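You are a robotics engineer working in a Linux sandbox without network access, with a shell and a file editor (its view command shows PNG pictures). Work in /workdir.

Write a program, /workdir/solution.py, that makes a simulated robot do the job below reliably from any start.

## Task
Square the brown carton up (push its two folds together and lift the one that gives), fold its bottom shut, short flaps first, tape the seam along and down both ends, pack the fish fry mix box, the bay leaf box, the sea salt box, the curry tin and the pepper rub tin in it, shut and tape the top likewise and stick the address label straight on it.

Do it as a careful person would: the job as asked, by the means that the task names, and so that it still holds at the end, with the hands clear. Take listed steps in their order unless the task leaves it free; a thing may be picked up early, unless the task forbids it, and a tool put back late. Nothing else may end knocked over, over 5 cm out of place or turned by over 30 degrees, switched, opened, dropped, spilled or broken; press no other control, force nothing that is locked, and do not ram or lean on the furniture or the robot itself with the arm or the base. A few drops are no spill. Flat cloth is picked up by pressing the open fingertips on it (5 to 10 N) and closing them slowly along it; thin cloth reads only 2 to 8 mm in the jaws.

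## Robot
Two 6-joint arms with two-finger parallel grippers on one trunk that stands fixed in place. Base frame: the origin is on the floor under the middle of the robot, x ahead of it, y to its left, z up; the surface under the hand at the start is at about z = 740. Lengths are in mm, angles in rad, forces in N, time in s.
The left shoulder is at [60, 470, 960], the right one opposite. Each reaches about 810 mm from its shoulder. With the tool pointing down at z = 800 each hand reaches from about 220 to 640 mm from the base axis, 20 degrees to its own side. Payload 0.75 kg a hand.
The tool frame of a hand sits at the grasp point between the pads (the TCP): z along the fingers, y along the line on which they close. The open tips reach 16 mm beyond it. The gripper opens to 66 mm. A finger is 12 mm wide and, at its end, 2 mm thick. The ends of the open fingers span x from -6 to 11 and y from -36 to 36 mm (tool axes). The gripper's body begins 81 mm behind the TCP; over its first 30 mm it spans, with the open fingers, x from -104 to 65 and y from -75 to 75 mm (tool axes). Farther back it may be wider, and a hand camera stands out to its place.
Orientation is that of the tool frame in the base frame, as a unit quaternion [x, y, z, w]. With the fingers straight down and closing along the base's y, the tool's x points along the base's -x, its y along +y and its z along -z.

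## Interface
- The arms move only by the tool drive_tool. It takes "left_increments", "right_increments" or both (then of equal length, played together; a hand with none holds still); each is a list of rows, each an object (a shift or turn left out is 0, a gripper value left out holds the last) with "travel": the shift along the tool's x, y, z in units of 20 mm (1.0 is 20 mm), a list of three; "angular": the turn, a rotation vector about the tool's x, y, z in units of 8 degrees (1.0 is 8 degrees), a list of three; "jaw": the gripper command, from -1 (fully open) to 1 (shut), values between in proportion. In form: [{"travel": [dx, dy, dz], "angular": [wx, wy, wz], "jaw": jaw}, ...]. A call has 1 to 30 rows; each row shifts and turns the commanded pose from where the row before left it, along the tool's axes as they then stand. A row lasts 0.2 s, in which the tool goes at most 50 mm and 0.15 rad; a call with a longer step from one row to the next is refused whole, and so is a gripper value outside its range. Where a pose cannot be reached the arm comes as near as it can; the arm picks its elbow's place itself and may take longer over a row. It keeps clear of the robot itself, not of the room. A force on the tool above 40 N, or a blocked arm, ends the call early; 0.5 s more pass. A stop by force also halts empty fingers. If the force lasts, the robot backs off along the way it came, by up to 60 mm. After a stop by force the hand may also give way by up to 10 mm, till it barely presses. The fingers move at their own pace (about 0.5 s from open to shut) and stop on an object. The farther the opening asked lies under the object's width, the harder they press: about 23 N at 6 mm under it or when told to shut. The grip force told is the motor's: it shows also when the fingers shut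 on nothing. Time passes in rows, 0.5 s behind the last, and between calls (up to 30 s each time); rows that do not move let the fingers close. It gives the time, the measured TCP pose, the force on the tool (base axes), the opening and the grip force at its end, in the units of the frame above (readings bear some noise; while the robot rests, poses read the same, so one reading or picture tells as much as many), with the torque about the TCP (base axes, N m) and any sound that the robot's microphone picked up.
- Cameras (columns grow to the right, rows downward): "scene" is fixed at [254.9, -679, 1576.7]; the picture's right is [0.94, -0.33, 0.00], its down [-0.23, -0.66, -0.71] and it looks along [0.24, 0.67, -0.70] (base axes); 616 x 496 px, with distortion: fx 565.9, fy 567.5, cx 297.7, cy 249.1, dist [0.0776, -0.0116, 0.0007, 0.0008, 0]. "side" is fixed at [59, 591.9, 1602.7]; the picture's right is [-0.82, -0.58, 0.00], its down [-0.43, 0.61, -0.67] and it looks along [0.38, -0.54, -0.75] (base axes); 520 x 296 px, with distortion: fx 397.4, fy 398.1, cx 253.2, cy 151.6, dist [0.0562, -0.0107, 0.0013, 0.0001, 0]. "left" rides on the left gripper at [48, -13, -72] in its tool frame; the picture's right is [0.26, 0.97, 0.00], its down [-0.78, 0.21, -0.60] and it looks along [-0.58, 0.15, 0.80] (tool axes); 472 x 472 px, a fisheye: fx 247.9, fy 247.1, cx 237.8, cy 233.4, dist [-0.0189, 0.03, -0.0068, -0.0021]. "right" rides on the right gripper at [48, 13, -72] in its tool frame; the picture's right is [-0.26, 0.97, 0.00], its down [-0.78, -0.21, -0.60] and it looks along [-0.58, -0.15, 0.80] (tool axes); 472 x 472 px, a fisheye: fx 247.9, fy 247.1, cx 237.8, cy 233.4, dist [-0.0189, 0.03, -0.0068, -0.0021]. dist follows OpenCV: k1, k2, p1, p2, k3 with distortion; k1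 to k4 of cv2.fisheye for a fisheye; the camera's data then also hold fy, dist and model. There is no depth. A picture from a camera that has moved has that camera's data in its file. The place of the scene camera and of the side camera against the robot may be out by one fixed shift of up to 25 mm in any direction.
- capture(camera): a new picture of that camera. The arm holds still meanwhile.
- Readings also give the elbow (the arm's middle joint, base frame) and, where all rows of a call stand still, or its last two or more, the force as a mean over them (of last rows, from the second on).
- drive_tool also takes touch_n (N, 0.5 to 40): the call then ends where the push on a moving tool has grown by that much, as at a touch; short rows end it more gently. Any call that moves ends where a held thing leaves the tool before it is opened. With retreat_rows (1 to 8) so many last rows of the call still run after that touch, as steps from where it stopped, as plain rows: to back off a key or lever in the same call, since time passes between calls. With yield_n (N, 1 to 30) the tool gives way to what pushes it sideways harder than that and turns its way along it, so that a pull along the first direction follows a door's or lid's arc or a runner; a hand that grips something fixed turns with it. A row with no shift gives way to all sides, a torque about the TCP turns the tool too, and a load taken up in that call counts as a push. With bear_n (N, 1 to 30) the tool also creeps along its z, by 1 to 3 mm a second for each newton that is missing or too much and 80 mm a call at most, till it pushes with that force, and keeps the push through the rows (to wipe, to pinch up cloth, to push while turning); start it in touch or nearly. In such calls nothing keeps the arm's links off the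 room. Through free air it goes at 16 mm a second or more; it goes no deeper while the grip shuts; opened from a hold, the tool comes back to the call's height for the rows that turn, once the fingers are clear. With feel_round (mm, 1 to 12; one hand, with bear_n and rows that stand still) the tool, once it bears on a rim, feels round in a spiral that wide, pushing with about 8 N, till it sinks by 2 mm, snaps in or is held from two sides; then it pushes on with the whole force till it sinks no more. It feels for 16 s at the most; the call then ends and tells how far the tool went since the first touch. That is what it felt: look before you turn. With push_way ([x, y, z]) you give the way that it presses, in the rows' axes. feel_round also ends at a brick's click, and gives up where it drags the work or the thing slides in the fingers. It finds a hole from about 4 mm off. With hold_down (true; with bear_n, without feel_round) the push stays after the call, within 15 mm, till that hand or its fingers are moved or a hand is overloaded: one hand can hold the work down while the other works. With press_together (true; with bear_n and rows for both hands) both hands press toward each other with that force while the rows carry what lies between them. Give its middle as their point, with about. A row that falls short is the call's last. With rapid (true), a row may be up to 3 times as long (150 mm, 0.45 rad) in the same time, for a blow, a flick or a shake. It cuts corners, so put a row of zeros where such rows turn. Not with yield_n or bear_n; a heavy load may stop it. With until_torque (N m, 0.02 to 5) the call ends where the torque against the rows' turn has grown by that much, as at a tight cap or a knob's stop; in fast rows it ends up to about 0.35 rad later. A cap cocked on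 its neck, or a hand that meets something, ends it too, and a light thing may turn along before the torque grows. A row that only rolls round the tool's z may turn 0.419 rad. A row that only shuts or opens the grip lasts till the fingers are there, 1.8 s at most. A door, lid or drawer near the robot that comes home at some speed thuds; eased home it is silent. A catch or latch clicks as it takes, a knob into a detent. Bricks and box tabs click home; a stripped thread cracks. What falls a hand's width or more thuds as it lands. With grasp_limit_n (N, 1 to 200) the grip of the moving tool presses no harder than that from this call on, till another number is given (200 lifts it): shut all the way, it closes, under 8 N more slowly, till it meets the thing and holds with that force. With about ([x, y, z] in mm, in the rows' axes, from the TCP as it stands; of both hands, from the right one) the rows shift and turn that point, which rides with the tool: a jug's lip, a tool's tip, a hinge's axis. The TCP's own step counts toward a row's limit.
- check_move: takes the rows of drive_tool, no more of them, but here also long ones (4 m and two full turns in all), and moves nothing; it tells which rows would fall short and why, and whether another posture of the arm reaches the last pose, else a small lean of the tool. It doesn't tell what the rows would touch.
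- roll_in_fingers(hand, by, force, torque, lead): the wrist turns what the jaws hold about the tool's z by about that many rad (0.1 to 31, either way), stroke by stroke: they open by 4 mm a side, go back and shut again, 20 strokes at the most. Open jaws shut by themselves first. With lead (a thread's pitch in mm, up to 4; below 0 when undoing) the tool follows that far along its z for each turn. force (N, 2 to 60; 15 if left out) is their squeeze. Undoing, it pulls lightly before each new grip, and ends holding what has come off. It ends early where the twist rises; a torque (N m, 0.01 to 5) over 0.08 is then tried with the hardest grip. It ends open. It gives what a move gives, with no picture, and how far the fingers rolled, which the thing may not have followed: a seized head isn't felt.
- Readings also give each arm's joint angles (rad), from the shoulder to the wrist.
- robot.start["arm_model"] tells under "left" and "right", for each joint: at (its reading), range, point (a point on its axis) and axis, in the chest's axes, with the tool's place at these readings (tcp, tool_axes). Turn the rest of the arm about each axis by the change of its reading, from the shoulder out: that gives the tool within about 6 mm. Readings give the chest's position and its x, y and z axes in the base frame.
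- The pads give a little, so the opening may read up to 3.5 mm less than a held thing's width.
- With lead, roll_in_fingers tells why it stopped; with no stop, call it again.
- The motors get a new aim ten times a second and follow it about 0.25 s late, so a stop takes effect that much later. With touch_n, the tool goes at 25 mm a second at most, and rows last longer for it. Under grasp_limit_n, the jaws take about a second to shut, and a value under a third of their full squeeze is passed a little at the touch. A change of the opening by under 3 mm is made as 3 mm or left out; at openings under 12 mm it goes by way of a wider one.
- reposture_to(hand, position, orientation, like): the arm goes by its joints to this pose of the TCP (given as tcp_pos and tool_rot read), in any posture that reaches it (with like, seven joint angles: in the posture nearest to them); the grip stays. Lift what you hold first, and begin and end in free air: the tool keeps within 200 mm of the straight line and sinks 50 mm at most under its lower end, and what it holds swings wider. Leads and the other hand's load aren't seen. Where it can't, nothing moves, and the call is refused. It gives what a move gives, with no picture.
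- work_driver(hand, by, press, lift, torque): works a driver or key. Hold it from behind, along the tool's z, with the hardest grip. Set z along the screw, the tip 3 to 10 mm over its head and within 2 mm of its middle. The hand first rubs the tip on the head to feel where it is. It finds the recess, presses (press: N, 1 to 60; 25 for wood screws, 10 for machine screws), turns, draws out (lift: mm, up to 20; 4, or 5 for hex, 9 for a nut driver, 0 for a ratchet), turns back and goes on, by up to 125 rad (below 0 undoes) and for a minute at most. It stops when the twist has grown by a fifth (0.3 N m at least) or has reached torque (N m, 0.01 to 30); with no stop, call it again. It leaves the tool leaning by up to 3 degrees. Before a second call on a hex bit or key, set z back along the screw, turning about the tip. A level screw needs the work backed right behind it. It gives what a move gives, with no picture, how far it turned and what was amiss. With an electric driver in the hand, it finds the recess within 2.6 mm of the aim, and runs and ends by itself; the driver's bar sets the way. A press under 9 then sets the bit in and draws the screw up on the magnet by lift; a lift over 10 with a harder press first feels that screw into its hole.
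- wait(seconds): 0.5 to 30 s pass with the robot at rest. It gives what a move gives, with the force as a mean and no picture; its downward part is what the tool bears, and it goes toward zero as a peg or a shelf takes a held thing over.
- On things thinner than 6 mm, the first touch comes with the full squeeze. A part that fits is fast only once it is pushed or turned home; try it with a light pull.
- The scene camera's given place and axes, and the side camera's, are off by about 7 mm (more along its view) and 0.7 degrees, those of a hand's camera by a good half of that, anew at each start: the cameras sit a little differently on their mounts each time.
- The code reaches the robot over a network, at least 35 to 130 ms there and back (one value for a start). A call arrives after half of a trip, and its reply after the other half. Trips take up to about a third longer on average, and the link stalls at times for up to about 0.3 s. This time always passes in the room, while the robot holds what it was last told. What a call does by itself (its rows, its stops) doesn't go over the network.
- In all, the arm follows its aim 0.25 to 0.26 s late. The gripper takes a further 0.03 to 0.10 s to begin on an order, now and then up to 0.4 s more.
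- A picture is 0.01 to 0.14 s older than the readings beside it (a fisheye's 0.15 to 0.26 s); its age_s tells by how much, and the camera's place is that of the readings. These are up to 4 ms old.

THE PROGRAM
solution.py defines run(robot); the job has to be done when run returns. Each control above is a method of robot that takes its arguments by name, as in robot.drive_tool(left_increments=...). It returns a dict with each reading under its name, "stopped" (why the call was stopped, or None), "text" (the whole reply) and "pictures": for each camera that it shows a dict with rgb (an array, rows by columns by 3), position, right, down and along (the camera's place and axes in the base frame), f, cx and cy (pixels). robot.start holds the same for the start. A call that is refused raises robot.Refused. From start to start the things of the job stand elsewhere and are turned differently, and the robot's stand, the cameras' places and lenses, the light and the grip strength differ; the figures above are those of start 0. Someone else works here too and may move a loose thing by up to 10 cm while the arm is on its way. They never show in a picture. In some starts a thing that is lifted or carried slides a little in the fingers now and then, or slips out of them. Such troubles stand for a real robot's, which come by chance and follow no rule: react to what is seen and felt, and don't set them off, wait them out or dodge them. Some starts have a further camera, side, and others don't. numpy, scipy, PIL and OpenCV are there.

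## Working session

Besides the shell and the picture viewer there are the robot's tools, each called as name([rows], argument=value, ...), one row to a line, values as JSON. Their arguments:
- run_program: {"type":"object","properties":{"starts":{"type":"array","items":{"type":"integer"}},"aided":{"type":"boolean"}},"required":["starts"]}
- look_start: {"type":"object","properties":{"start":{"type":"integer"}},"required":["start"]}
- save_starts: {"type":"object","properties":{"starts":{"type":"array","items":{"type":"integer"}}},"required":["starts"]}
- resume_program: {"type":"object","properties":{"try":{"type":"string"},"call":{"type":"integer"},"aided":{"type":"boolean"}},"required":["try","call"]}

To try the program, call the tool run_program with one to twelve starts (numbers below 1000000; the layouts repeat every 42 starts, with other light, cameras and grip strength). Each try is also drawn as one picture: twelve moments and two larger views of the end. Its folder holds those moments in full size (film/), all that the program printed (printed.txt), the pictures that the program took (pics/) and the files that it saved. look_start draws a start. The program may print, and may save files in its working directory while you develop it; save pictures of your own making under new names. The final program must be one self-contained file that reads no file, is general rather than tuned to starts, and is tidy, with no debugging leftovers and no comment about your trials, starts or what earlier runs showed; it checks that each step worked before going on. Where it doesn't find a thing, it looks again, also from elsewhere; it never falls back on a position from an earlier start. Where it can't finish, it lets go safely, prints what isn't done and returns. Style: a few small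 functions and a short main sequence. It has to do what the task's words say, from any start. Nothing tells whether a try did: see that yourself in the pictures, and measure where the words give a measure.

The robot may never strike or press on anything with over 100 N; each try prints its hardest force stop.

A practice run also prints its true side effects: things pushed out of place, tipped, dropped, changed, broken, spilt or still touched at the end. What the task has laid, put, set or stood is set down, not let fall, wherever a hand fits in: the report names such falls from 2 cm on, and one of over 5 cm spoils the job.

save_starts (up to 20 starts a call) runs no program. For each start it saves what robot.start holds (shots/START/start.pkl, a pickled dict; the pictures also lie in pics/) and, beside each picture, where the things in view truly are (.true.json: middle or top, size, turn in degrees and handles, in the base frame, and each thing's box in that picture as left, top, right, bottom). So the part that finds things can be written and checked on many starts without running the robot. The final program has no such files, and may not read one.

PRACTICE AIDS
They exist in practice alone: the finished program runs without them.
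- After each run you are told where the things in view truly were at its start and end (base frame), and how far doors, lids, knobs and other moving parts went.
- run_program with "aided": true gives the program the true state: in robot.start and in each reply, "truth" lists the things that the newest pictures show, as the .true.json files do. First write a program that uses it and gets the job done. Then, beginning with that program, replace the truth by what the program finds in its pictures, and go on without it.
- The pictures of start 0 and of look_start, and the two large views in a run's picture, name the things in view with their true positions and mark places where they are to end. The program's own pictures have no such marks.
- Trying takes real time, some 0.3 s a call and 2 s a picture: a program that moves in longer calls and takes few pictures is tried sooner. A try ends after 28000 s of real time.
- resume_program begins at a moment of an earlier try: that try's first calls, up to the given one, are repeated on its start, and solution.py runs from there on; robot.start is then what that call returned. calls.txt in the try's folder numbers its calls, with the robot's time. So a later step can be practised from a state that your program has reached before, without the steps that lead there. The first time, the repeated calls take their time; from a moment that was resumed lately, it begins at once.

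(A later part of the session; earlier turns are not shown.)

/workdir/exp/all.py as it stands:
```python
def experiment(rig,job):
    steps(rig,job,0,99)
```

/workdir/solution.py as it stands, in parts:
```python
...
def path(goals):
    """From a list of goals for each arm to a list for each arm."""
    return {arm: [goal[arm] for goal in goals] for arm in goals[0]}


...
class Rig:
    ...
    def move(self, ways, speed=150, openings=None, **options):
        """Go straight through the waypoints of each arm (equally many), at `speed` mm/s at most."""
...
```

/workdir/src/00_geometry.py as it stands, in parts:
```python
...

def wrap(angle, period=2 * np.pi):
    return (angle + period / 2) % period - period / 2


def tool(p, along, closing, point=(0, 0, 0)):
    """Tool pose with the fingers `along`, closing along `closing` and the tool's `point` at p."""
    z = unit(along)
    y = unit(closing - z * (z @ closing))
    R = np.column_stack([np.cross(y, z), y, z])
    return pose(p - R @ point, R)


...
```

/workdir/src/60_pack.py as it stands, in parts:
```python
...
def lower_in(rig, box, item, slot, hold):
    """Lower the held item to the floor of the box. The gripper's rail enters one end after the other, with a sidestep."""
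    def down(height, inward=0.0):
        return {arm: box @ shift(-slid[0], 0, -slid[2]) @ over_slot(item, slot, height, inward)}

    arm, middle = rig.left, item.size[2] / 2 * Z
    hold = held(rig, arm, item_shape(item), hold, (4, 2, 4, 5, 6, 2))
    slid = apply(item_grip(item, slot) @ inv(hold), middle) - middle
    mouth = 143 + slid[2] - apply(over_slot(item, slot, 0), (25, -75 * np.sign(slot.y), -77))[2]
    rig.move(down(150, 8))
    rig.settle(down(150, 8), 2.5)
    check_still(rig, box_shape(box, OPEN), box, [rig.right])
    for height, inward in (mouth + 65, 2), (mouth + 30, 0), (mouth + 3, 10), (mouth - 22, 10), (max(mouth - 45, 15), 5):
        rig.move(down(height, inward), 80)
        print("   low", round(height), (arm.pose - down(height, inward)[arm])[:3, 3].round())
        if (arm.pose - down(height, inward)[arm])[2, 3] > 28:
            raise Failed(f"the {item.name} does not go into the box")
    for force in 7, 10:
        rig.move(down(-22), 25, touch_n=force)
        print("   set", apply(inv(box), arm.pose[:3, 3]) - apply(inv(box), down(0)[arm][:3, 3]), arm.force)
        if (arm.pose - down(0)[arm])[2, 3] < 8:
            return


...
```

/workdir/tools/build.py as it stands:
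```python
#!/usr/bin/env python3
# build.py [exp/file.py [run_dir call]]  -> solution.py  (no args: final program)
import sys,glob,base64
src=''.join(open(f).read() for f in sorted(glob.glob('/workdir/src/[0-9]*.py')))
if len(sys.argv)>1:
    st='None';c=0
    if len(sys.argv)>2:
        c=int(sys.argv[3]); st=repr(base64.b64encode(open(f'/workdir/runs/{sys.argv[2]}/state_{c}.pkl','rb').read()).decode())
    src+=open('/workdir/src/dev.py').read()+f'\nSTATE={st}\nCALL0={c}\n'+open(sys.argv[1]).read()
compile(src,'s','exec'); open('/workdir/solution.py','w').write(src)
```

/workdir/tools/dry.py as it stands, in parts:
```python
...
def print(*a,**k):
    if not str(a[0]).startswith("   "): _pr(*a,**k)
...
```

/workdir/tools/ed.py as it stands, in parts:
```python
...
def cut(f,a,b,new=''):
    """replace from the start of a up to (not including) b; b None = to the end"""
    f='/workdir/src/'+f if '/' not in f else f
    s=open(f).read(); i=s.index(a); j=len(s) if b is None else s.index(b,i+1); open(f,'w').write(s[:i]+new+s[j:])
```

```bash
cd /workdir && cat src/35_find.py src/40_square.py src/45_flaps.py src/48_carry.py
```

```text
# ---------------------------------------------------------------- finding things

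BOTTOM_UP, TOP_UP, TRAY = TABLE + 135.5, TABLE + 52.5, TABLE + 12
OPEN, CREASED, FOLDED, SHUT = (0, 0, 0, 0), (38, 38, 0, 0), (87, 87, 48, 48), (90, 90, 90, 90)
FLAT = Shape([Face(np.array([0, 0, 10.0]), 205 * X, 134 * Y, CARD)], "the flat carton", 0.5)
GUN = Shape(drum((33, 10, 30), 54, 48, ORANGE) + block((-90, -16.5, 29), (127, 22, 22), RED)
            + [Face(np.array([33, 10, 55.5]), 36.5 * X, 36.5 * Y, RED, True)], "the tape gun", 0.62)


def on_flap(hinge, out, angle, radius):
    """Point on a flap's outer face, and its normal, when it is folded in by `angle`."""
    normal = out * np.cos(angle) + Z * np.sin(angle)
    return hinge + radius * (Z * np.cos(angle) - out * np.sin(angle)) + 2 * normal, normal


def box_shape(box, angles, part=None):
    """Four walls down to the table and their flaps (left, right, near, far), folded in by `angles`."""
    walls, flaps, foot = [], [], TABLE - box[2, 3]
    for out, angle in zip((X, -X, Y, -Y), angles):
        along, (half, width, hinge) = np.cross(Z, out), (124, 89, 46.5) if out[0] else (89, 124, 50.5)
        middle, normal = on_flap((half - 2) * out + hinge * Z, out, angle * DEG, 42.5)
        walls.append(Face(half * out + (hinge + foot) / 2 * Z, width * along, (hinge - foot) / 2 * Z, CARD))
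        flaps.append(Face(middle, (width - 3) * along, 42.5 * np.cross(normal, along), CARD))
    return Shape(walls + flaps, "the box", 0.3, part)


def views_from(rig, goals):
    """Pictures by the open hands from those of the goals that they can reach."""
    goals = {arm: T for arm, T in goals.items() if arm.slack(T) > 0.1}
    if goals:
        rig.swing(goals, {arm: 66 for arm in goals})
        rig.rest()
    return {arm: rig.look(arm) for arm in goals}


def looks(rig, target, arms):
    """Pictures of a place by the given hands, each time from elsewhere."""
    def vantage(arm, back, aside, up):
        poses = [gaze(target + (-back - k, (aside - k) * arm.side, up), target, np.pi, 0.17) for k in (0, 50, 100, 150)]
        return max(poses, key=lambda T: arm.slack(T) > 0.1)

    for offsets in (100, 250, 290), (170, 220, 330), (60, 150, 400):
        views = views_from(rig, {arm: vantage(arm, *offsets) for arm in arms})
        if views:
            yield list(views.values())


def lying(views, shape, guess, leeway=1.0):
    """The place of a thing on its level, also if it has been moved from the guess, or None."""
    fits = [match(views, shape, guess, (far, far, 0, 0, 0, askew * shape.turned))
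            for far, askew in ((12, 6), (20, 55), (55, 18))]
    place, quality = max(fits, key=lambda fit: fit[1] - 0.08 * gap(fit[0], guess)[1])
    return place if quality > leeway * shape.least and gap(place, guess)[0] < 160 else None


def find(rig, shape, guess, arms):
    """Look till a thing is seen where it was expected, or has been seen from two places."""
    earlier = []
    for views in looks(rig, guess[:3, 3], arms):
        place = lying(earlier + views, shape, guess)
        if place is not None and (earlier or near(place, guess, 6, 2.5)):
            return place
        earlier, guess = ([], guess) if place is None else (views, place)
    raise Failed(f"{shape.name} is not found")


def find_box(rig, guess, flaps, arms=None):
    return find(rig, box_shape(guess, flaps), guess, arms or rig.arms)


def check_flaps(rig, guess, flaps, raised, arms):
    """Find the box, each of whose long flaps must fit clearly better at its angle than at `raised`."""
    def fit(k, angle):
        places = np.array([box @ shift(*offset) for offset in RANDOM.normal(0, 3, (60, 3))])
        return fit_of(views, box_shape(box, (*flaps[:k], angle, *flaps[k + 1:]), [4 + k]), places, 2).max()

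    for views in looks(rig, guess[:3, 3], arms):
        box = lying(views, box_shape(guess, flaps), guess)
        if box is not None:
            ratio = max(fit(k, raised) / fit(k, flaps[k]) for k in (2, 3))
            print("   flaps", flaps, round(ratio, 2))
            if ratio < 0.85:
                return box
    raise Failed("the flaps are not down")


def find_flat(rig, guess):
    """Each camera is fitted on its own, so this works before the calibration too."""
    for views in looks(rig, guess[:3, 3], rig.arms):
        places = []
        for view in views:
            sight = sight_flat(view, match([view], FLAT, guess, (70, 70, 0, 0, 0, 18))[0], 26)
            if sight:
                T = view.T @ inv(sight[0])
                places.append([*view.on_level(T[:3, 3], TABLE)[:2], yaw_of(T)])
        if places:
            return placed(*np.mean(places, axis=0))
    raise Failed("the flat carton is not found")


def check_still(rig, shape, place, arms):
    """Look from where the hands are whether a thing has been moved while they were on their way."""
    views = [rig.look(arm) for arm in arms]
    here, quality = match(views, shape, place, (4, 4, 0, 0, 0, 2))
    seen, better = match(views, shape, place, (50, 50, 0, 0, 0, 12))
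    print("   still", shape.name, round(quality, 2), round(better, 2), round(gap(seen, place)[0]))
    if better > max(1.3 * quality, shape.least) and not near(seen, place, 24, 11):
        raise Failed(f"{shape.name} has been moved")


def reach_box(rig, box, flaps, goals, openings):
    """Take the hands through goals that end close to the box."""
    rig.swing(goals[0], openings)
    rig.move(path(goals))
    check_still(rig, box_shape(box, flaps), box, goals[0])


def close_in(rig, arm, shape, guess, far, close, opening=66, within=25):
    """Look at a thing from `far` and again from `close` (tool poses in its frame), as it may have been moved."""
    def seen_near(guess, distance, degrees):
        place = lying([rig.look(arm)], shape, guess, 0.8)
        if place is None or not near(place, guess, distance, degrees):
            raise Failed(f"{shape.name} is not where it was seen")
        return place

    rig.swing({arm: guess @ far}, {arm: 66})
    rig.rest()
    place = seen_near(guess, within, 25)
    rig.move({arm: place @ close}, openings={arm: opening})
    rig.settle({arm: place @ close}, 2)
    return seen_near(place, 14, 9)


def held(rig, arm, shape, hold, spread):
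    """The tool's pose in the frame of the thing that it holds, which may have slid from `hold`."""
    place, quality = match([rig.look(arm)], shape, arm.pose @ inv(hold), spread, hold[:3, 3])
    return inv(place) @ arm.pose if quality > 0.55 * shape.least else hold


# ---------------------------------------------------------------- squaring the carton up
# Flat frame: origin on the table midway between the folds, x toward the right fold, y toward the top flaps.

LONG, SHORT, GRIP_LINE = 240.0, 170.0, -8.0


def fold_tip(arm, jaws=66):
    """Edge of the outer fingertip, which pushes on a fold."""
    return np.array([4.0, jaws / 2 * arm.side, 16.0])


def at_folds(rig, frame, span, heights, leans, tilts, force=0.0, jaws=66):
    """Goals for the outer fingertips on a frame's x axis, with the hands leaning outward and tilted toward its y."""
    goals = {}
    for arm, z, lean, tilt in zip(rig.arms, *np.broadcast_arrays(heights, leans, tilts, (0, 0))[:3]):
        s, c = arm.side * np.sin(lean * DEG), np.cos(lean * DEG)
        T = tool(np.array([-arm.side * span / 2, 0, z]), (s, 0, -c), -np.array([c, 0, s]), fold_tip(arm, jaws))
        T = frame @ T @ turn(Y, tilt * DEG, fold_tip(arm, jaws) - 7 * np.sign(tilt) * X)
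        goals[arm] = arm.pressing(T, force * arm.side * frame[:3, 0])
    return goals


def span_at(opening):
    """Distance between the fingertips in the two folds when the walls stand open by an angle."""
    return 2 + np.hypot(LONG + SHORT * np.cos(opening * DEG), SHORT * np.sin(opening * DEG))


def fold_span(rig):
    left, right = (apply(arm.pose, fold_tip(arm)) for arm in rig.arms)
    return np.linalg.norm(left - right)


def tilts_for(frame):
    """The more the carton lies askew, the more the hands tilt to keep their wrists bent."""
    return np.multiply((0.6, -0.3), yaw_of(frame) / DEG + 90)


def feel_table(rig, line):
    """Set the fingertips on the table beside the folds. Returns the heights that they read there."""
    def beside(z):
        return at_folds(rig, line @ shift(2), 428, z, 18, tilts_for(line))

    rig.swing(beside(120), {arm: 66 for arm in rig.arms})
    rig.move(beside(35))
    rig.settle(beside(35), 3)
    check_still(rig, FLAT, line @ shift(y=-GRIP_LINE), rig.arms)
    rig.move({arm: arm.pressing(T, -6 * Z, apply(T, fold_tip(arm))) for arm, T in beside(0).items()}, 25)
    heights = [apply(arm.pose - T, fold_tip(arm))[2] for arm, T in beside(0.7).items()]
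    print("   table", np.round(heights, 1), [arm.force[2] for arm in rig.arms])
    return np.clip(heights, -6, 6)


def clear_of_stand(line, spot):
    """The first place on the way to a spot at which no corner of the carton lies under the robot's stand."""
    way = [between(line, spot, t) for t in np.linspace(0, 1, 11)]
    return next((T for T in way if apply(T, ((-205, -128, 0), (205, -128, 0)))[:, 0].min() > 192), spot)


def crack_open(rig, line, clear):
    """Push the two folds together at the height of their creases, slide the carton to a clear place
    and lift the right fold. Returns the push that it takes."""
    def squeezing(t, span, force, heights, leans=18):
        frame = between(line, clear, t)
        return at_folds(rig, frame, span, heights, leans, tilts_for(frame), force)

    creases = feel_table(rig, line) + (3.5, 9.0)
    rig.move(squeezing(0, 418, 0, creases), 40)
    rig.settle(squeezing(0, 418, 0, creases), 0.7)
    most = min(15, *(58 / gap(squeezing(0, 408, 1, 0)[arm], T)[0] for arm, T in squeezing(0, 408, 0, 0).items()))
    rig.move(squeezing(0, 408, most, creases), 40)
    flat_span = fold_span(rig)
    rig.move(squeezing(0, 408, most, (5, 33), (21, 18)), 50)
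    rig.move(path([squeezing(t, 408, 10, (10, 35), (24, 18)) for t in (0.25, 0.5, 0.75, 1)]), 50)
    for force in min(most, 10) + np.array([0, 3, 6]):
        if fold_span(rig) > 370:
            rig.move(squeezing(1, 408, force, (16, 56), (31, 23)), 50)
        if 370 < fold_span(rig) < flat_span - 2.5:
            return force
    rig.move(path([squeezing(1, 400, 0, 16), squeezing(1, 425, 0, 20), squeezing(1, 425, 0, 120)]), 80)
    raise Failed("the carton has not opened")


def stand_up(rig, line, spot, push):
    """Roll the opening carton upright between its folds, bottom up, and bend it so far past square that it stays square."""
    def rising(t, roll, z, opening, lean, force):
        frame = between(line, spot @ shift(y=-25), t)
        tilts = tilts_for(frame) - np.interp(roll, [60, 90], [0, 8])
        return at_folds(rig, frame @ shift(z=z) @ turn(X, -roll * DEG), span_at(opening), 0, lean, tilts, force)

    def upright(t, opening, force):
        frame = spot @ shift(0, 25 * t - 25, 182 - 13 * t) @ turn(Z, 40 * t * DEG) @ turn(X, -90 * DEG)
        goals = at_folds(rig, frame, span_at(opening), 0, (90 - 22 * t, 90 + 22 * t), -12 - 14 * t, force, 14)
        return {**goals, rig.right: shift(z=-26 * t) @ goals[rig.right]}

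    slide = [at_folds(rig, T, 407, (22, 58), (31, 23), tilts_for(T), push - 1)
             for T in (between(line, spot, 0.3), between(line, spot, 0.6))]
    steps = ((0.8, 0, 85, 28, 50, 7), (1, 0, 125, 34, 75, 6), (1, 0, 150, 40, 90, 5.5), (1, 22, 175, 44, 90, 5),
             (1, 45, 190, 48, 90, 5), (1, 68, 190, 53, 90, 4.5), (1, 90, 185, 58, 90, 4))
    rig.move(path(slide), 70)
    rig.move(path([rising(*step) for step in steps]), 110)
    rig.move(path([upright(t, 60 + 12 * t, 4) for t in np.linspace(0, 1, 6)]), 100, {arm: 14 for arm in rig.arms})
    rig.move(path([upright(1, opening, 2.5) for opening in np.linspace(78, 132, 7)]), 90)
    rig.move(path([upright(1, opening, 0) for opening in (120, 105, 90, 75, 60)]), 80)
    rig.move({arm: shift(z=1020 - arm.goal[2, 3]) @ arm.goal @ shift(z=-30) for arm in rig.arms})


# ---------------------------------------------------------------- flaps
# Box frame: origin in the middle between the walls, x along the seam toward the left hand, z up.

def heading(azimuth):
    return np.array([np.cos(azimuth), np.sin(azimuth), 0.0])


def fingertips(p, outward, elevation, normal):
    """Hand, camera up, that comes from `outward` at an elevation and touches a face of that normal at p."""
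    T = tool(p, -outward * np.cos(elevation) - Z * np.sin(elevation), np.cross(Z, outward))
    return T @ shift(-np.clip(4 - 40 * (T[:3, 0] @ normal), -3, 11), 0, -16)


def on_short_flap(box, arm, angle):
    out = arm.side * X
    p, normal = on_flap(122 * out + 46.5 * Z, out, angle * DEG, 58)
    return box @ fingertips(p, out, np.interp(angle, [0, 137], [46, 72]) * DEG, normal)


def on_near_flap(box, arm, angle, force):
    p, normal = on_flap(87 * Y + 50.5 * Z, Y, angle * DEG, 55)
    return arm.pressing(box @ fingertips(p, unit(Y - X), 50 * DEG, normal), -force * box[:3, :3] @ normal)


def on_far_flap(box, arm, angle, force):
    """Open hand whose one fingertip pushes the far flap; when that is shut, the other rests on the near flap."""
    p, normal = on_flap(-87 * Y + 50.5 * Z, -Y, angle * DEG, np.interp(angle, [45, 90], [66, 54]))
    return arm.pressing(box @ tool(p + 80 * X, -X - 1.3 * Z, -Y, (11, 33, 16)), -force * box[:3, :3] @ normal)


def beside_seam(box, arm, force):
    """Shut left hand that holds the box down by its far flap, out of the tape gun's way."""
    T = tool(np.array([30, -68, 52.5]), (-1, 1, -1.5), -X - Y, (11, 0, 16))
    return arm.pressing(box @ T, -force * Z)


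def astride(box, arm, opening, x, y, z, roll, down=0.0, slope=24):
    """Open hand at its end of the box: one fingertip at (x, y, z) on the short flap, the other outside a long flap."""
    out = arm.side * X
    T = tool(np.array([arm.side * x, -arm.side * y, z]), -out - Z * np.tan(slope * DEG), np.cross(Z, out))
    return arm.pressing(box @ T @ turn(Z, roll * DEG) @ shift(-4, -1 - opening / 2, -16), -down * Z)


def prefold(rig, box):
    """Fold the short flaps in once, which breaks their creases and forces the walls square."""
    way = [{arm: shift(z=z) @ on_short_flap(box, arm, -33) for arm in rig.arms} for z in (50, 0)]
    reach_box(rig, box, OPEN, way, {arm: 30 for arm in rig.arms})
    angles = (0, 15, 30, 45, 60, 75, 90, 60, 30, 0)
    rig.move({arm: [on_short_flap(box, arm, angle) for angle in angles] for arm in rig.arms}, 90)
    rig.lift(60, *rig.arms)


def fold_flaps(rig, box):
    """Hold the short flaps down with one finger of each hand while the other finger rolls a long flap over them."""
    def go(arms, opening, *places):
        rig.move({arm: [astride(box, arm, opening, *place) for place in places] for arm in arms}, 80,
                 {arm: opening for arm in arms})

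    way = [{arm: astride(box, arm, 66, x, 42, z, 10) for arm in rig.arms} for x, z in ((170, 150), (150, 110))]
    reach_box(rig, box, CREASED, way, {arm: 66 for arm in rig.arms})
    go(rig.arms, 66, (120, 42, 102, 10), (100, 40, 96, 10, 2), (86, 40, 80, 10, 5), (80, 38, 62, 15, 7), (80, 38, 50, 20, 9))
    for arm in rig.right, rig.left:
        go([arm], 66, (82, 35, 50, 45, 10), (84, 33, 50, 75, 11))
        go([arm], 46, (84, 31, 50, 80, 11), (86, 31, 49, 102, 12), (88, 33, 53, 102, 6), (112, 33, 54, 96, 4, 32),
           (126, 28, 54, 88, 3, 46))
        go([arm], 60, (142, 18, 54, 80, 3, 55), (156, 16, 52, 78, 3, 55), (156, 12, 36, 78, 6, 55), (154, 10, 18, 78, 10, 55))
    go(rig.arms, 60, (156, 14, 45, 78, 0, 55), (180, 26, 100, 78, 0, 45), (190, 42, 160, 84, 0, 35))


def shut_long_flaps(rig, box):
    """Shut the long flaps and leave the left hand holding both down."""
    left, right = rig.arms
    way = [{right: shift(z=z) @ on_near_flap(box, right, 15, 0), left: shift(z=z) @ on_far_flap(box, left, 0, 0)} for z in (75, 0)]
    reach_box(rig, box, FOLDED, way, {right: 0, left: 66})
    rig.move({right: [on_near_flap(box, right, *step) for step in ((30, 0), (50, 2), (70, 5), (90, 10))]}, 80)
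    steps = ((25, 1), (45, 6), (60, 6), (75, 7), (90, 10))
    rig.move({left: [on_far_flap(box, left, *step) for step in steps]}, 80)
    rig.lift(100, right)


# ---------------------------------------------------------------- moving the box

CORNER, PIVOT = np.array([124.0, -89.0, 0.0]), -22.0


def on_end_walls(rig, box, room=0.0, force=0.0):
    """Goals for shut fingertips on the two end walls."""
    goals = {}
    for arm in rig.arms:
        normal = arm.side * box[:3, 0]
        along = -heading((94 if arm is rig.left else -74) * DEG) - 0.62 * Z
        T = tool(apply(box, (arm.side * 125, 0, 22)), along, np.cross(Z, along), (-3, 0, 16))
        goals[arm] = arm.pressing(T @ shift(z=-room), -force * normal)
    return goals


def carry_box(rig, box, to, flaps):
    """Clamp the box between its end walls, gently while no flaps brace it, and set it down at another place."""
    force = 4.5 if box[2, 3] > TOP_UP and flaps in (OPEN, CREASED) else 7
    way = [on_end_walls(rig, shift(z=50) @ box, 80), on_end_walls(rig, box, 50), on_end_walls(rig, box, 22)]
    rig.swing(way[0], {arm: 0 for arm in rig.arms})
    rig.move(path(way))
    rig.move(on_end_walls(rig, box, 0, force), 40)
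    lifted = [shift(z=15) @ between(box, to, t) for t in np.linspace(0, 1, 7)]
    rig.move(path([on_end_walls(rig, T, 0, force) for T in lifted + [to]]), 80)
    rig.move(path([on_end_walls(rig, to, 12), on_end_walls(rig, to, 50), on_end_walls(rig, shift(z=50) @ to, 80)]), 100)


def place_box(rig, job, spot, flaps):
    """Find the box, and carry it to a spot unless it is about there."""
    for _ in range(3):
        job.box = find_box(rig, job.box, flaps)
        if near(job.box, spot, 24, 9):
            return job.box
        carry_box(rig, job.box, spot, flaps)
        job.box = spot
    raise Failed("the box does not get to its place")


def on_corners(rig, box, room=0.0, force=0.0):
    """Goals for open hands astride two opposite edges of the box, leaning toward where the arms come from."""
    goals = {}
    for arm in rig.arms:
        out = arm.side * unit(X - Y)
        want = box[:3, :3].T @ unit(heading((80 if arm is rig.left else -92) * DEG) + 0.6 * Z)
        swerve = np.clip(np.arctan2(np.cross(out, want)[2], out @ want), -0.4, 0.4)
        rise, level = np.clip(np.arcsin(want[2]), -0.55, 0.55), rot(Z * swerve) @ out
        middle = arm.side * CORNER + PIVOT * Z - 33 * rot(-Z * swerve) @ out + room * level
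        T = tool(middle, -level * np.cos(rise) - Z * np.sin(rise), np.cross(Z, level), (4, 0, 16))
        goals[arm] = arm.pressing(box @ T, -force * box[:3, :3] @ unit(arm.side * CORNER))
    return goals


def roll_over(rig, box, spot):
    """Turn the box over about the diagonal between two opposite edges. Returns where it should then stand."""
    yaw = 72 * DEG - yaw_of(box) - 2 * np.arctan2(CORNER[1], CORNER[0])
    way = []
    for t in np.linspace(0, 1, 25):
        height = np.interp(t, [0, 0.2, 0.75, 1], [BOTTOM_UP + PIVOT, 950, 950, TOP_UP - PIVOT])
        R = rot(Z * yaw * t ** 2) @ box[:3, :3] @ rot(unit(CORNER) * -np.pi * np.clip((t - 0.05) / 0.85, 0, 1))
        way.append(pose(np.r_[box[:2, 3] + t * (spot - box[:2, 3]), height], R) @ shift(z=-PIVOT))
    start = [on_corners(rig, shift(z=130) @ box, 70), on_corners(rig, box, 60), on_corners(rig, box, 25)]
    reach_box(rig, box, SHUT, start, {arm: 66 for arm in rig.arms})
    rig.move(on_corners(rig, box, 0, 8), 40)
    rig.move(path([on_corners(rig, T, 0, 8) for T in way]), 100)
    rig.move(path([on_corners(rig, way[-1], 12), on_corners(rig, way[-1], 60),
                   on_corners(rig, shift(z=130) @ way[-1], 70)]), 100)
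    return placed(*spot, 72 * DEG, TOP_UP)
```

```bash
cd /workdir && cat tools/ed.py && python3 - <<'E'
import re
p='/workdir/src/60_pack.py'; s=open(p).read()
old='''    for force in 7, 10:
        rig.move(down(-22), 25, touch_n=force)
'''
new='''    for force, inward in (7, 0), (10, 5), (14, 7):
        rig.move(down(-22, inward), 25, touch_n=force)
'''
assert old in s; open(p,'w').write(s.replace(old,new))
p='/workdir/tools/build.py'; s=open(p).read()
s=s.replace("compile(src,'s','exec')","else:\n    src=''.join(l for l in src.splitlines(True) if not l.lstrip().startswith('print(\"   '))\ncompile(src,'s','exec')")
open(p,'w').write(s)
E
python3 tools/build.py && wc solution.py && grep -n "print(" solution.py; python3 -m pyflakes solution.py 2>&1 | head; python3 - <<'E'
import ast,re
s=open('/workdir/solution.py').read(); t=ast.parse(s)
names=set()
for n in ast.walk(t):
    if isinstance(n,(ast.FunctionDef,ast.ClassDef)): names.add(n.name)
for n in t.body:
    if isinstance(n,ast.Assign):
        for x in ast.walk(n.targets[0]):
            if isinstance(x,ast.Name): names.add(x.id)
    if isinstance(n,(ast.Import,ast.ImportFrom)):
        for a in n.names: names.add(a.asname or a.name)
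print([n for n in names if len(re.findall(r'\b'+n+r'\b',s))<2])
print(max(len(l) for l in s.splitlines()))
E
```

```text
def sub(f,a,b,n=1):
    f='/workdir/src/'+f if '/' not in f else f
    s=open(f).read(); assert s.count(a)>=1,(f,a); open(f,'w').write(s.replace(a,b) if n==0 else s.replace(a,b,n))
def cut(f,a,b,new=''):
    """replace from the start of a up to (not including) b; b None = to the end"""
    f='/workdir/src/'+f if '/' not in f else f
    s=open(f).read(); i=s.index(a); j=len(s) if b is None else s.index(b,i+1); open(f,'w').write(s[:i]+new+s[j:])
 1584 10280 74933 solution.py
1573:            print(f"Trouble in {name}: {trouble}")
1582:            print("Not done:", ", ".join(name for name, _ in STEPS[k:]))
1584:    print("The carton is packed, taped and labelled.")
python3.13: No module named pyflakes
['run', 'wrap']
132
```

```bash
cd /workdir && grep -n "wrap(" src/*.py exp/all.py tools/*.py | head -5; python3 - <<'E'
import sys; sys.path.insert(0,'/workdir/tools')
from ed import *
cut('00_geometry.py','def wrap(','def tool(')
s=open('/workdir/src/dev.py').read()
if 'wrap(' in s and 'def wrap' not in s:
    open('/workdir/src/dev.py','w').write('\ndef wrap(angle, period=2 * np.pi):\n    return (angle + period / 2) % period - period / 2\n\n'+s)
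E
python3 tools/build.py && cp solution.py final_106.py; python3 -c "
for l in (27,30,31,33,34,36,37,39,40,41,3,5): print(210+l, (210+l)%42, end=' | ')"
```

```text
src/00_geometry.py:68:def wrap(angle, period=2 * np.pi):
src/dev.py:107:    print('   packed',[(i.name[:4],apply(inv(box),t['centre']).round().astype(int).tolist(),round(wrap(t['yaw']*DEG-yaw_of(box),np.pi)/DEG),t['tilt']) for i in ITEMS for t in[rig.robot.now.get(i.name)] if t and abs(apply(inv(box),t['centre'])[:2]).max()<125])
src/dev.py:118:    text='%s %s->%s q%s'%(name,fmt(guess),T is not None and fmt(T),QUAL)+(' err %s'%np.r_[(T-B)[:2,3],wrap(yaw_of(T)-yaw_of(B),np.pi)/DEG*(name[-3:]!='tin')].round().astype(int) if T is not None and B is not None else '')
tools/lib.py:36:def err(T,true,per=2*np.pi): return np.r_[(T-true)[:2,3],wrap(yaw_of(T)-yaw_of(true),per)/DEG].round(1)
tools/tilts.py:15:            print(n,item.name[:4],'tilt %d'%round(tilt),'r %d'%np.linalg.norm((p[:3,3]-arm.shoulder)[:2]),'rel yaw %d'%(wrap(yaw_of(p)-np.arctan2(p[1,3]-470,p[0,3]-60),np.pi)/DEG),'best %.2f'%min(arm.slack(T@shift(z=z)) for z in(0,-90)),[('%.2f'%min(arm.slack(u@shift(z=z)) for z in(0,-90)),why(u),round(room_round(u,obs))) for u in U])
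237 27 | 240 30 | 241 31 | 243 33 | 244 34 | 246 36 | 247 37 | 249 39 | 250 40 | 251 41 | 213 3 | 215 5 | 
```

run_program(starts=[237,240,241,243,244,246,247,249,250,251])

```text
start 237: the program ran to its end; ended at 1097 s after 731 calls; force stops 0; side effects: none; picture: runs/106_start237/film.png
truly, at the start (base frame, mm): brown carton middle [395.0, -45.0, 742.0], turned -90.0 degrees; fish fry mix box middle [375.0, 275.0, 772.0], turned 136.0 degrees; brown carton inside top [350.0, -45.0, 828.0], turned -90.0 degrees; bay leaf box middle [482.0, 306.0, 767.0], turned 136.0 degrees; sea salt box middle [483.0, 446.0, 769.0], turned 136.0 degrees; curry tin middle [411.0, 383.0, 772.0], turned 133.0 degrees; pepper rub tin middle [554.0, 368.0, 772.0], turned 133.0 degrees; address label middle [639.0, -430.0, 815.0], turned -90.0 degrees; brown carton left bottom flap middle [305.0, -10.0, 749.0], turned to 0.0 degrees (shut 90.0, open 0.0); brown carton front bottom flap middle [301.0, -45.0, 742.0], turned to 0.0 degrees (shut 90.0, open 0.0); brown carton left wall middle [395.0, -10.0, 749.0], turned to 2.0 degrees (shut 90.0, open 0.0); brown carton back bottom flap middle [301.0, -215.0, 752.0], turned to 0.0 degrees (shut 90.0, open 0.0); brown carton back wall middle [395.0, -215.0, 752.0], turned to 178.0 degrees (shut 90.0, open 0.0); brown carton left top flap middle [485.0, -10.0, 749.0], turned to 0.0 degrees (shut 90.0, open 0.0); brown carton front top flap middle [489.0, -45.0, 742.0], turned to 0.0 degrees (shut 90.0, open 0.0); brown carton back top flap middle [489.0, -215.0, 752.0], turned to 0.0 degrees (shut 90.0, open 0.0)
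truly, at the end (base frame, mm): brown carton middle [452.0, -40.0, 792.0], turned -40.0 degrees; fish fry mix box middle [418.0, -164.0, 767.0], turned 143.0 degrees; brown carton inside top [397.0, -107.0, 748.0], turned -40.0 degrees; bay leaf box middle [378.0, -31.0, 762.0], turned 137.0 degrees; sea salt box middle [333.0, -96.0, 765.0], turned 142.0 degrees; curry tin middle [438.0, -78.0, 765.0], turned -136.0 degrees; pepper rub tin middle [484.0, -115.0, 767.0], turned 48.0 degrees; address label middle [362.0, -130.0, 845.0], turned 52.0 degrees; brown carton left top flap middle [337.0, -56.0, 839.0], turned to 89.8 degrees (shut 90.0, open 0.0); brown carton left wall middle [303.0, -29.0, 792.0], turned to 89.7 degrees (shut 90.0, open 0.0); brown carton back top flap middle [369.0, -141.0, 843.0], turned to 89.9 degrees (shut 90.0, open 0.0); brown carton front top flap middle [425.0, -73.0, 843.0], turned to 90.1 degrees (shut 90.0, open 0.0); brown carton back wall middle [342.0, -174.0, 792.0], turned to 90.3 degrees (shut 90.0, open 0.0); brown carton right top flap middle [457.0, -157.0, 839.0], turned to 89.9 degrees (shut 90.0, open 0.0); brown carton left bottom flap middle [337.0, -56.0, 745.0], turned to 89.7 degrees (shut 90.0, open 0.0); red tape gun middle [408.0, -438.0, 769.0], turned 0.0 degrees
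truly, parts that move: brown carton left bottom flap turns from 90 (shut) to 0 (open) degrees: 0 at the start, 0 to 90 on the way, 89.7 at the end; brown carton front bottom flap turns from 90 (shut) to 0 (open) degrees: 0 at the start, 0 to 90.3 on the way, 90 at the end; brown carton left wall turns from 90 (shut) to 0 (open) degrees: 2 at the start, 2 to 135 on the way, 89.7 at the end; brown carton back bottom flap turns from 90 (shut) to 0 (open) degrees: 0 at the start, 0 to 90.3 on the way, 90 at the end; brown carton back wall turns from 90 (shut) to 0 (open) degrees: 178 at the start, 45 to 178 on the way, 90.3 at the end; brown carton left top flap turns from 90 (shut) to 0 (open) degrees: 0 at the start, -1.1 to 90 on the way, 89.8 at the end; brown carton front top flap turns from 90 (shut) to 0 (open) degrees: 0 at the start, -5.4 to 90.3 on the way, 90.1 at the end; brown carton back top flap turns from 90 (shut) to 0 (open) degrees: 0 at the start, -0.2 to 90.3 on the way, 89.9 at the end
Trouble in packing item 3: the bay leaf box is not where it was seen
The carton is packed, taped and labelled.

start 240: the program ran to its end; ended at 1020 s after 671 calls; force stops 0; side effects: none; picture: runs/106_start240/film.png
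truly, at the start (base frame, mm): brown carton middle [395.0, 5.0, 742.0], turned -90.0 degrees; fish fry mix box middle [531.0, 442.0, 772.0], turned -10.0 degrees; brown carton inside top [350.0, 5.0, 828.0], turned -90.0 degrees; bay leaf box middle [460.0, 355.0, 767.0], turned -10.0 degrees; sea salt box middle [540.0, 240.0, 769.0], turned -10.0 degrees; curry tin middle [563.0, 332.0, 772.0], turned -13.0 degrees; pepper rub tin middle [438.0, 263.0, 772.0], turned -13.0 degrees; address label middle [639.0, -380.0, 815.0], turned -90.0 degrees; seasoning board middle [510.0, 349.0, 746.0], turned -13.0 degrees; brown carton front bottom flap middle [301.0, 5.0, 742.0], turned to 0.0 degrees (shut 90.0, open 0.0); brown carton left bottom flap middle [305.0, 40.0, 749.0], turned to 0.0 degrees (shut 90.0, open 0.0); brown carton back bottom flap middle [301.0, -165.0, 752.0], turned to 0.0 degrees (shut 90.0, open 0.0); brown carton left wall middle [395.0, 40.0, 749.0], turned to 2.0 degrees (shut 90.0, open 0.0); brown carton right bottom flap middle [305.0, -200.0, 745.0], turned to -0.0 degrees (shut 90.0, open 0.0); brown carton back wall middle [395.0, -165.0, 752.0], turned to 178.0 degrees (shut 90.0, open 0.0); brown carton right wall middle [395.0, -200.0, 745.0], turned to 2.0 degrees (shut 90.0, open 0.0)
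truly, at the end (base frame, mm): brown carton middle [444.0, -42.0, 792.0], turned -41.0 degrees; fish fry mix box middle [405.0, -166.0, 767.0], turned -42.0 degrees; brown carton inside top [387.0, -108.0, 748.0], turned -41.0 degrees; bay leaf box middle [373.0, -35.0, 762.0], turned -42.0 degrees; sea salt box middle [320.0, -90.0, 765.0], turned -39.0 degrees; curry tin middle [473.0, -124.0, 767.0], turned -86.0 degrees; pepper rub tin middle [429.0, -81.0, 765.0], turned 81.0 degrees; address label middle [356.0, -133.0, 845.0], turned 50.0 degrees; brown carton left top flap middle [328.0, -57.0, 839.0], turned to 89.9 degrees (shut 90.0, open 0.0); brown carton left wall middle [296.0, -29.0, 792.0], turned to 89.6 degrees (shut 90.0, open 0.0); brown carton back top flap middle [360.0, -142.0, 843.0], turned to 90.1 degrees (shut 90.0, open 0.0); brown carton front top flap middle [416.0, -75.0, 843.0], turned to 90.2 degrees (shut 90.0, open 0.0); brown carton back wall middle [331.0, -174.0, 792.0], turned to 90.4 degrees (shut 90.0, open 0.0); brown carton right top flap middle [447.0, -160.0, 839.0], turned to 89.9 degrees (shut 90.0, open 0.0); brown carton left bottom flap middle [328.0, -57.0, 745.0], turned to 89.7 degrees (shut 90.0, open 0.0); red tape gun middle [407.0, -397.0, 769.0], turned -1.0 degrees
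truly, parts that move: brown carton front bottom flap turns from 90 (shut) to 0 (open) degrees: 0 at the start, -2.2 to 90.3 on the way, 90 at the end; brown carton left bottom flap turns from 90 (shut) to 0 (open) degrees: 0 at the start, -1 to 90 on the way, 89.7 at the end; brown carton back bottom flap turns from 90 (shut) to 0 (open) degrees: 0 at the start, 0 to 90.3 on the way, 90 at the end; brown carton left wall turns from 90 (shut) to 0 (open) degrees: 2 at the start, 2 to 135 on the way, 89.6 at the end; brown carton right bottom flap turns from 90 (shut) to 0 (open) degrees: -0 at the start, -0 to 90 on the way, 89.7 at the end; brown carton back wall turns from 90 (shut) to 0 (open) degrees: 178 at the start, 45 to 178 on the way, 90.4 at the end; brown carton right wall turns from 90 (shut) to 0 (open) degrees: 2 at the start, 2 to 135 on the way, 89.6 at the end; brown carton back top flap turns from 90 (shut) to 0 (open) degrees: 0 at the start, 0 to 90.3 on the way, 90.1 at the end
The carton is packed, taped and labelled.

start 241: the program ran to its end; ended at 1097 s after 694 calls; force stops 0; side effects: none; picture: runs/106_start241/film.png
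truly, at the start (base frame, mm): brown carton middle [373.0, -2.0, 742.0], turned -64.0 degrees; fish fry mix box middle [375.0, 264.0, 772.0], turned 139.0 degrees; brown carton inside top [333.0, -22.0, 828.0], turned -64.0 degrees; bay leaf box middle [480.0, 302.0, 767.0], turned 139.0 degrees; sea salt box middle [471.0, 442.0, 769.0], turned 139.0 degrees; curry tin middle [404.0, 375.0, 772.0], turned 136.0 degrees; pepper rub tin middle [547.0, 370.0, 772.0], turned 136.0 degrees; address label middle [651.0, -395.0, 815.0], turned -87.0 degrees; brown carton front bottom flap middle [289.0, -43.0, 742.0], turned to 0.0 degrees (shut 90.0, open 0.0); brown carton left bottom flap middle [277.0, -10.0, 749.0], turned to 0.0 degrees (shut 90.0, open 0.0); brown carton left wall middle [358.0, 29.0, 749.0], turned to 2.0 degrees (shut 90.0, open 0.0); brown carton back bottom flap middle [364.0, -196.0, 752.0], turned to 0.0 degrees (shut 90.0, open 0.0); brown carton back wall middle [448.0, -155.0, 752.0], turned to 178.0 degrees (shut 90.0, open 0.0); brown carton left top flap middle [439.0, 69.0, 749.0], turned to 0.0 degrees (shut 90.0, open 0.0); brown carton front top flap middle [458.0, 39.0, 742.0], turned to 0.0 degrees (shut 90.0, open 0.0); brown carton back top flap middle [532.0, -113.0, 752.0], turned to 0.0 degrees (shut 90.0, open 0.0)
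truly, at the end (base frame, mm): brown carton middle [445.0, -37.0, 792.0], turned -39.0 degrees; fish fry mix box middle [406.0, -159.0, 767.0], turned 138.0 degrees; brown carton inside top [391.0, -105.0, 748.0], turned -39.0 degrees; bay leaf box middle [372.0, -29.0, 762.0], turned 139.0 degrees; sea salt box middle [323.0, -90.0, 765.0], turned 142.0 degrees; curry tin middle [431.0, -72.0, 765.0], turned -128.0 degrees; pepper rub tin middle [472.0, -118.0, 767.0], turned 54.0 degrees; address label middle [359.0, -136.0, 845.0], turned 52.0 degrees; brown carton left top flap middle [329.0, -56.0, 839.0], turned to 89.9 degrees (shut 90.0, open 0.0); brown carton left wall middle [295.0, -29.0, 792.0], turned to 90.6 degrees (shut 90.0, open 0.0); brown carton front top flap middle [418.0, -71.0, 843.0], turned to 90.2 degrees (shut 90.0, open 0.0); brown carton back top flap middle [362.0, -138.0, 843.0], turned to 90.0 degrees (shut 90.0, open 0.0); brown carton back wall middle [335.0, -172.0, 792.0], turned to 89.4 degrees (shut 90.0, open 0.0); brown carton right top flap middle [452.0, -153.0, 839.0], turned to 89.9 degrees (shut 90.0, open 0.0); red tape gun middle [408.0, -365.0, 769.0], turned -2.0 degrees; brown carton left bottom flap middle [329.0, -56.0, 745.0], turned to 89.7 degrees (shut 90.0, open 0.0)
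truly, parts that move: brown carton front bottom flap turns from 90 (shut) to 0 (open) degrees: 0 at the start, 0 to 90.3 on the way, 90 at the end; brown carton left bottom flap turns from 90 (shut) to 0 (open) degrees: 0 at the start, -4.3 to 90 on the way, 89.7 at the end; brown carton left wall turns from 90 (shut) to 0 (open) degrees: 2 at the start, 2 to 135 on the way, 90.6 at the end; brown carton back bottom flap turns from 90 (shut) to 0 (open) degrees: 0 at the start, 0 to 90.3 on the way, 90 at the end; brown carton back wall turns from 90 (shut) to 0 (open) degrees: 178 at the start, 45 to 178 on the way, 89.4 at the end; brown carton left top flap turns from 90 (shut) to 0 (open) degrees: 0 at the start, -0.9 to 90 on the way, 89.9 at the end; brown carton front top flap turns from 90 (shut) to 0 (open) degrees: 0 at the start, -4.7 to 90.3 on the way, 90.2 at the end; brown carton back top flap turns from 90 (shut) to 0 (open) degrees: 0 at the start, -0.1 to 90.3 on the way, 90 at the end
Trouble in folding the long bottom flaps: stopped in row 5 (left hand): the arm was blocked (hand on something outside); the commanded pose is now the measured one
The carton is packed, taped and labelled.

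start 243: the program ran to its end; ended at 1058 s after 692 calls; force stops 0; side effects: none; picture: runs/106_start243/film.png
truly, at the start (base frame, mm): brown carton middle [407.0, 74.0, 742.0], turned -95.0 degrees; fish fry mix box middle [376.0, 366.0, 772.0], turned 101.0 degrees; brown carton inside top [363.0, 78.0, 828.0], turned -95.0 degrees; bay leaf box middle [482.0, 331.0, 767.0], turned 101.0 degrees; sea salt box middle [561.0, 447.0, 769.0], turned 101.0 degrees; curry tin middle [467.0, 435.0, 772.0], turned 98.0 degrees; pepper rub tin middle [576.0, 343.0, 772.0], turned 98.0 degrees; address label middle [628.0, -320.0, 815.0], turned -93.0 degrees; seasoning board middle [470.0, 380.0, 746.0], turned 98.0 degrees; brown carton back bottom flap middle [299.0, -87.0, 752.0], turned to 0.0 degrees (shut 90.0, open 0.0); brown carton left wall middle [410.0, 109.0, 749.0], turned to 2.0 degrees (shut 90.0, open 0.0); brown carton left bottom flap middle [320.0, 117.0, 749.0], turned to 0.0 degrees (shut 90.0, open 0.0); brown carton back wall middle [392.0, -95.0, 752.0], turned to 178.0 degrees (shut 90.0, open 0.0); brown carton front bottom flap middle [313.0, 82.0, 742.0], turned to 0.0 degrees (shut 90.0, open 0.0); brown carton left top flap middle [500.0, 102.0, 749.0], turned to 0.0 degrees (shut 90.0, open 0.0); brown carton back top flap middle [486.0, -103.0, 752.0], turned to 0.0 degrees (shut 90.0, open 0.0)
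truly, at the end (base frame, mm): brown carton middle [454.0, -36.0, 792.0], turned -41.0 degrees; brown carton inside top [397.0, -102.0, 748.0], turned -41.0 degrees; sea salt box middle [331.0, -88.0, 765.0], turned -39.0 degrees; curry tin middle [439.0, -73.0, 765.0], turned 179.0 degrees; pepper rub tin middle [480.0, -122.0, 767.0], turned 6.0 degrees; address label middle [359.0, -133.0, 845.0], turned 51.0 degrees; brown carton left top flap middle [338.0, -51.0, 839.0], turned to 89.9 degrees (shut 90.0, open 0.0); brown carton left wall middle [305.0, -23.0, 792.0], turned to 89.6 degrees (shut 90.0, open 0.0); brown carton back top flap middle [370.0, -135.0, 843.0], turned to 90.1 degrees (shut 90.0, open 0.0); brown carton front top flap middle [426.0, -68.0, 843.0], turned to 90.2 degrees (shut 90.0, open 0.0); brown carton back wall middle [342.0, -168.0, 792.0], turned to 90.4 degrees (shut 90.0, open 0.0); brown carton right top flap middle [457.0, -153.0, 839.0], turned to 89.9 degrees (shut 90.0, open 0.0); brown carton left bottom flap middle [338.0, -51.0, 745.0], turned to 89.7 degrees (shut 90.0, open 0.0); red tape gun middle [411.0, -375.0, 769.0], turned -10.0 degrees; brown carton back bottom flap middle [370.0, -135.0, 742.0], turned to 90.0 degrees (shut 90.0, open 0.0); brown carton right wall middle [490.0, -181.0, 792.0], turned to 89.6 degrees (shut 90.0, open 0.0)
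truly, parts that move: brown carton back bottom flap turns from 90 (shut) to 0 (open) degrees: 0 at the start, 0 to 90.3 on the way, 90 at the end; brown carton left wall turns from 90 (shut) to 0 (open) degrees: 2 at the start, 2 to 135 on the way, 89.6 at the end; brown carton left bottom flap turns from 90 (shut) to 0 (open) degrees: 0 at the start, -0.2 to 90 on the way, 89.7 at the end; brown carton back wall turns from 90 (shut) to 0 (open) degrees: 178 at the start, 45 to 178 on the way, 90.4 at the end; brown carton front bottom flap turns from 90 (shut) to 0 (open) degrees: 0 at the start, 0 to 90.3 on the way, 90 at the end; brown carton left top flap turns from 90 (shut) to 0 (open) degrees: 0 at the start, 0 to 90 on the way, 89.9 at the end; brown carton back top flap turns from 90 (shut) to 0 (open) degrees: 0 at the start, -0.7 to 90.3 on the way, 90.1 at the end; brown carton front top flap turns from 90 (shut) to 0 (open) degrees: 0 at the start, -4.1 to 90.3 on the way, 90.2 at the end
The carton is packed, taped and labelled.

start 244: the program ran to its end; ended at 1069 s after 691 calls; force stops 0; side effects: none; picture: runs/106_start244/film.png
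truly, at the start (base frame, mm): brown carton middle [395.0, 34.0, 742.0], turned -70.0 degrees; fish fry mix box middle [390.0, 337.0, 772.0], turned 95.0 degrees; brown carton inside top [353.0, 19.0, 828.0], turned -70.0 degrees; bay leaf box middle [492.0, 291.0, 767.0], turned 95.0 degrees; sea salt box middle [583.0, 398.0, 769.0], turned 95.0 degrees; curry tin middle [488.0, 396.0, 772.0], turned 92.0 degrees; pepper rub tin middle [587.0, 293.0, 772.0], turned 92.0 degrees; address label middle [685.0, -385.0, 815.0], turned -90.0 degrees; brown carton back bottom flap middle [364.0, -157.0, 752.0], turned to 0.0 degrees (shut 90.0, open 0.0); brown carton front bottom flap middle [306.0, 3.0, 742.0], turned to 0.0 degrees (shut 90.0, open 0.0); brown carton left bottom flap middle [298.0, 37.0, 749.0], turned to 0.0 degrees (shut 90.0, open 0.0); brown carton back wall middle [452.0, -126.0, 752.0], turned to 178.0 degrees (shut 90.0, open 0.0); brown carton left wall middle [383.0, 67.0, 749.0], turned to 2.0 degrees (shut 90.0, open 0.0); seasoning board middle [485.0, 341.0, 746.0], turned 92.0 degrees; brown carton back top flap middle [540.0, -94.0, 752.0], turned to 0.0 degrees (shut 90.0, open 0.0); brown carton front top flap middle [483.0, 66.0, 742.0], turned to 0.0 degrees (shut 90.0, open 0.0)
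truly, at the end (base frame, mm): brown carton middle [449.0, -40.0, 792.0], turned -40.0 degrees; fish fry mix box middle [407.0, -158.0, 767.0], turned -41.0 degrees; brown carton inside top [393.0, -106.0, 748.0], turned -40.0 degrees; bay leaf box middle [372.0, -27.0, 762.0], turned 140.0 degrees; sea salt box middle [324.0, -85.0, 765.0], turned -38.0 degrees; curry tin middle [432.0, -73.0, 763.0], turned 156.0 degrees; pepper rub tin middle [475.0, -118.0, 767.0], turned 22.0 degrees; address label middle [365.0, -137.0, 845.0], turned 49.0 degrees; brown carton left top flap middle [334.0, -55.0, 839.0], turned to 89.9 degrees (shut 90.0, open 0.0); brown carton left wall middle [300.0, -28.0, 792.0], turned to 89.6 degrees (shut 90.0, open 0.0); brown carton front top flap middle [421.0, -73.0, 843.0], turned to 90.2 degrees (shut 90.0, open 0.0); brown carton back top flap middle [366.0, -140.0, 843.0], turned to 90.0 degrees (shut 90.0, open 0.0); brown carton back wall middle [338.0, -173.0, 792.0], turned to 90.4 degrees (shut 90.0, open 0.0); brown carton right top flap middle [453.0, -157.0, 839.0], turned to 89.9 degrees (shut 90.0, open 0.0); red tape gun middle [413.0, -367.0, 769.0], turned 25.0 degrees; brown carton left bottom flap middle [334.0, -55.0, 745.0], turned to 89.7 degrees (shut 90.0, open 0.0)
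truly, parts that move: brown carton back bottom flap turns from 90 (shut) to 0 (open) degrees: 0 at the start, -2.2 to 90.3 on the way, 90 at the end; brown carton front bottom flap turns from 90 (shut) to 0 (open) degrees: 0 at the start, -0.1 to 90.3 on the way, 90 at the end; brown carton left bottom flap turns from 90 (shut) to 0 (open) degrees: 0 at the start, -5.4 to 90 on the way, 89.7 at the end; brown carton back wall turns from 90 (shut) to 0 (open) degrees: 178 at the start, 45 to 178 on the way, 90.4 at the end; brown carton left wall turns from 90 (shut) to 0 (open) degrees: 2 at the start, 2 to 135 on the way, 89.6 at the end; brown carton back top flap turns from 90 (shut) to 0 (open) degrees: 0 at the start, -1.1 to 90.3 on the way, 90 at the end; brown carton front top flap turns from 90 (shut) to 0 (open) degrees: 0 at the start, -3.4 to 90.3 on the way, 90.2 at the end; brown carton left top flap turns from 90 (shut) to 0 (open) degrees: 0 at the start, -0.4 to 90 on the way, 89.9 at the end
Trouble in packing item 4: the fish fry mix box is not where it was seen
The carton is packed, taped and labelled.

start 246: the program ran to its end; ended at 1038 s after 676 calls; force stops 0; side effects: none; picture: runs/106_start246/film.png
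truly, at the start (base frame, mm): brown carton middle [445.0, -45.0, 742.0], turned -90.0 degrees; fish fry mix box middle [566.0, 247.0, 772.0], turned -123.0 degrees; brown carton inside top [400.0, -45.0, 828.0], turned -90.0 degrees; bay leaf box middle [514.0, 346.0, 767.0], turned -123.0 degrees; sea salt box middle [377.0, 317.0, 769.0], turned -123.0 degrees; curry tin middle [453.0, 260.0, 772.0], turned -126.0 degrees; pepper rub tin middle [438.0, 403.0, 772.0], turned -126.0 degrees; address label middle [689.0, -430.0, 815.0], turned -90.0 degrees; seasoning board middle [489.0, 302.0, 746.0], turned -126.0 degrees; brown carton front bottom flap middle [351.0, -45.0, 742.0], turned to 0.0 degrees (shut 90.0, open 0.0); brown carton left bottom flap middle [355.0, -10.0, 749.0], turned to 0.0 degrees (shut 90.0, open 0.0); brown carton left wall middle [445.0, -10.0, 749.0], turned to 2.0 degrees (shut 90.0, open 0.0); brown carton back bottom flap middle [351.0, -215.0, 752.0], turned to 0.0 degrees (shut 90.0, open 0.0); brown carton back wall middle [445.0, -215.0, 752.0], turned to 178.0 degrees (shut 90.0, open 0.0); brown carton left top flap middle [535.0, -10.0, 749.0], turned to 0.0 degrees (shut 90.0, open 0.0); brown carton front top flap middle [539.0, -45.0, 742.0], turned to 0.0 degrees (shut 90.0, open 0.0)
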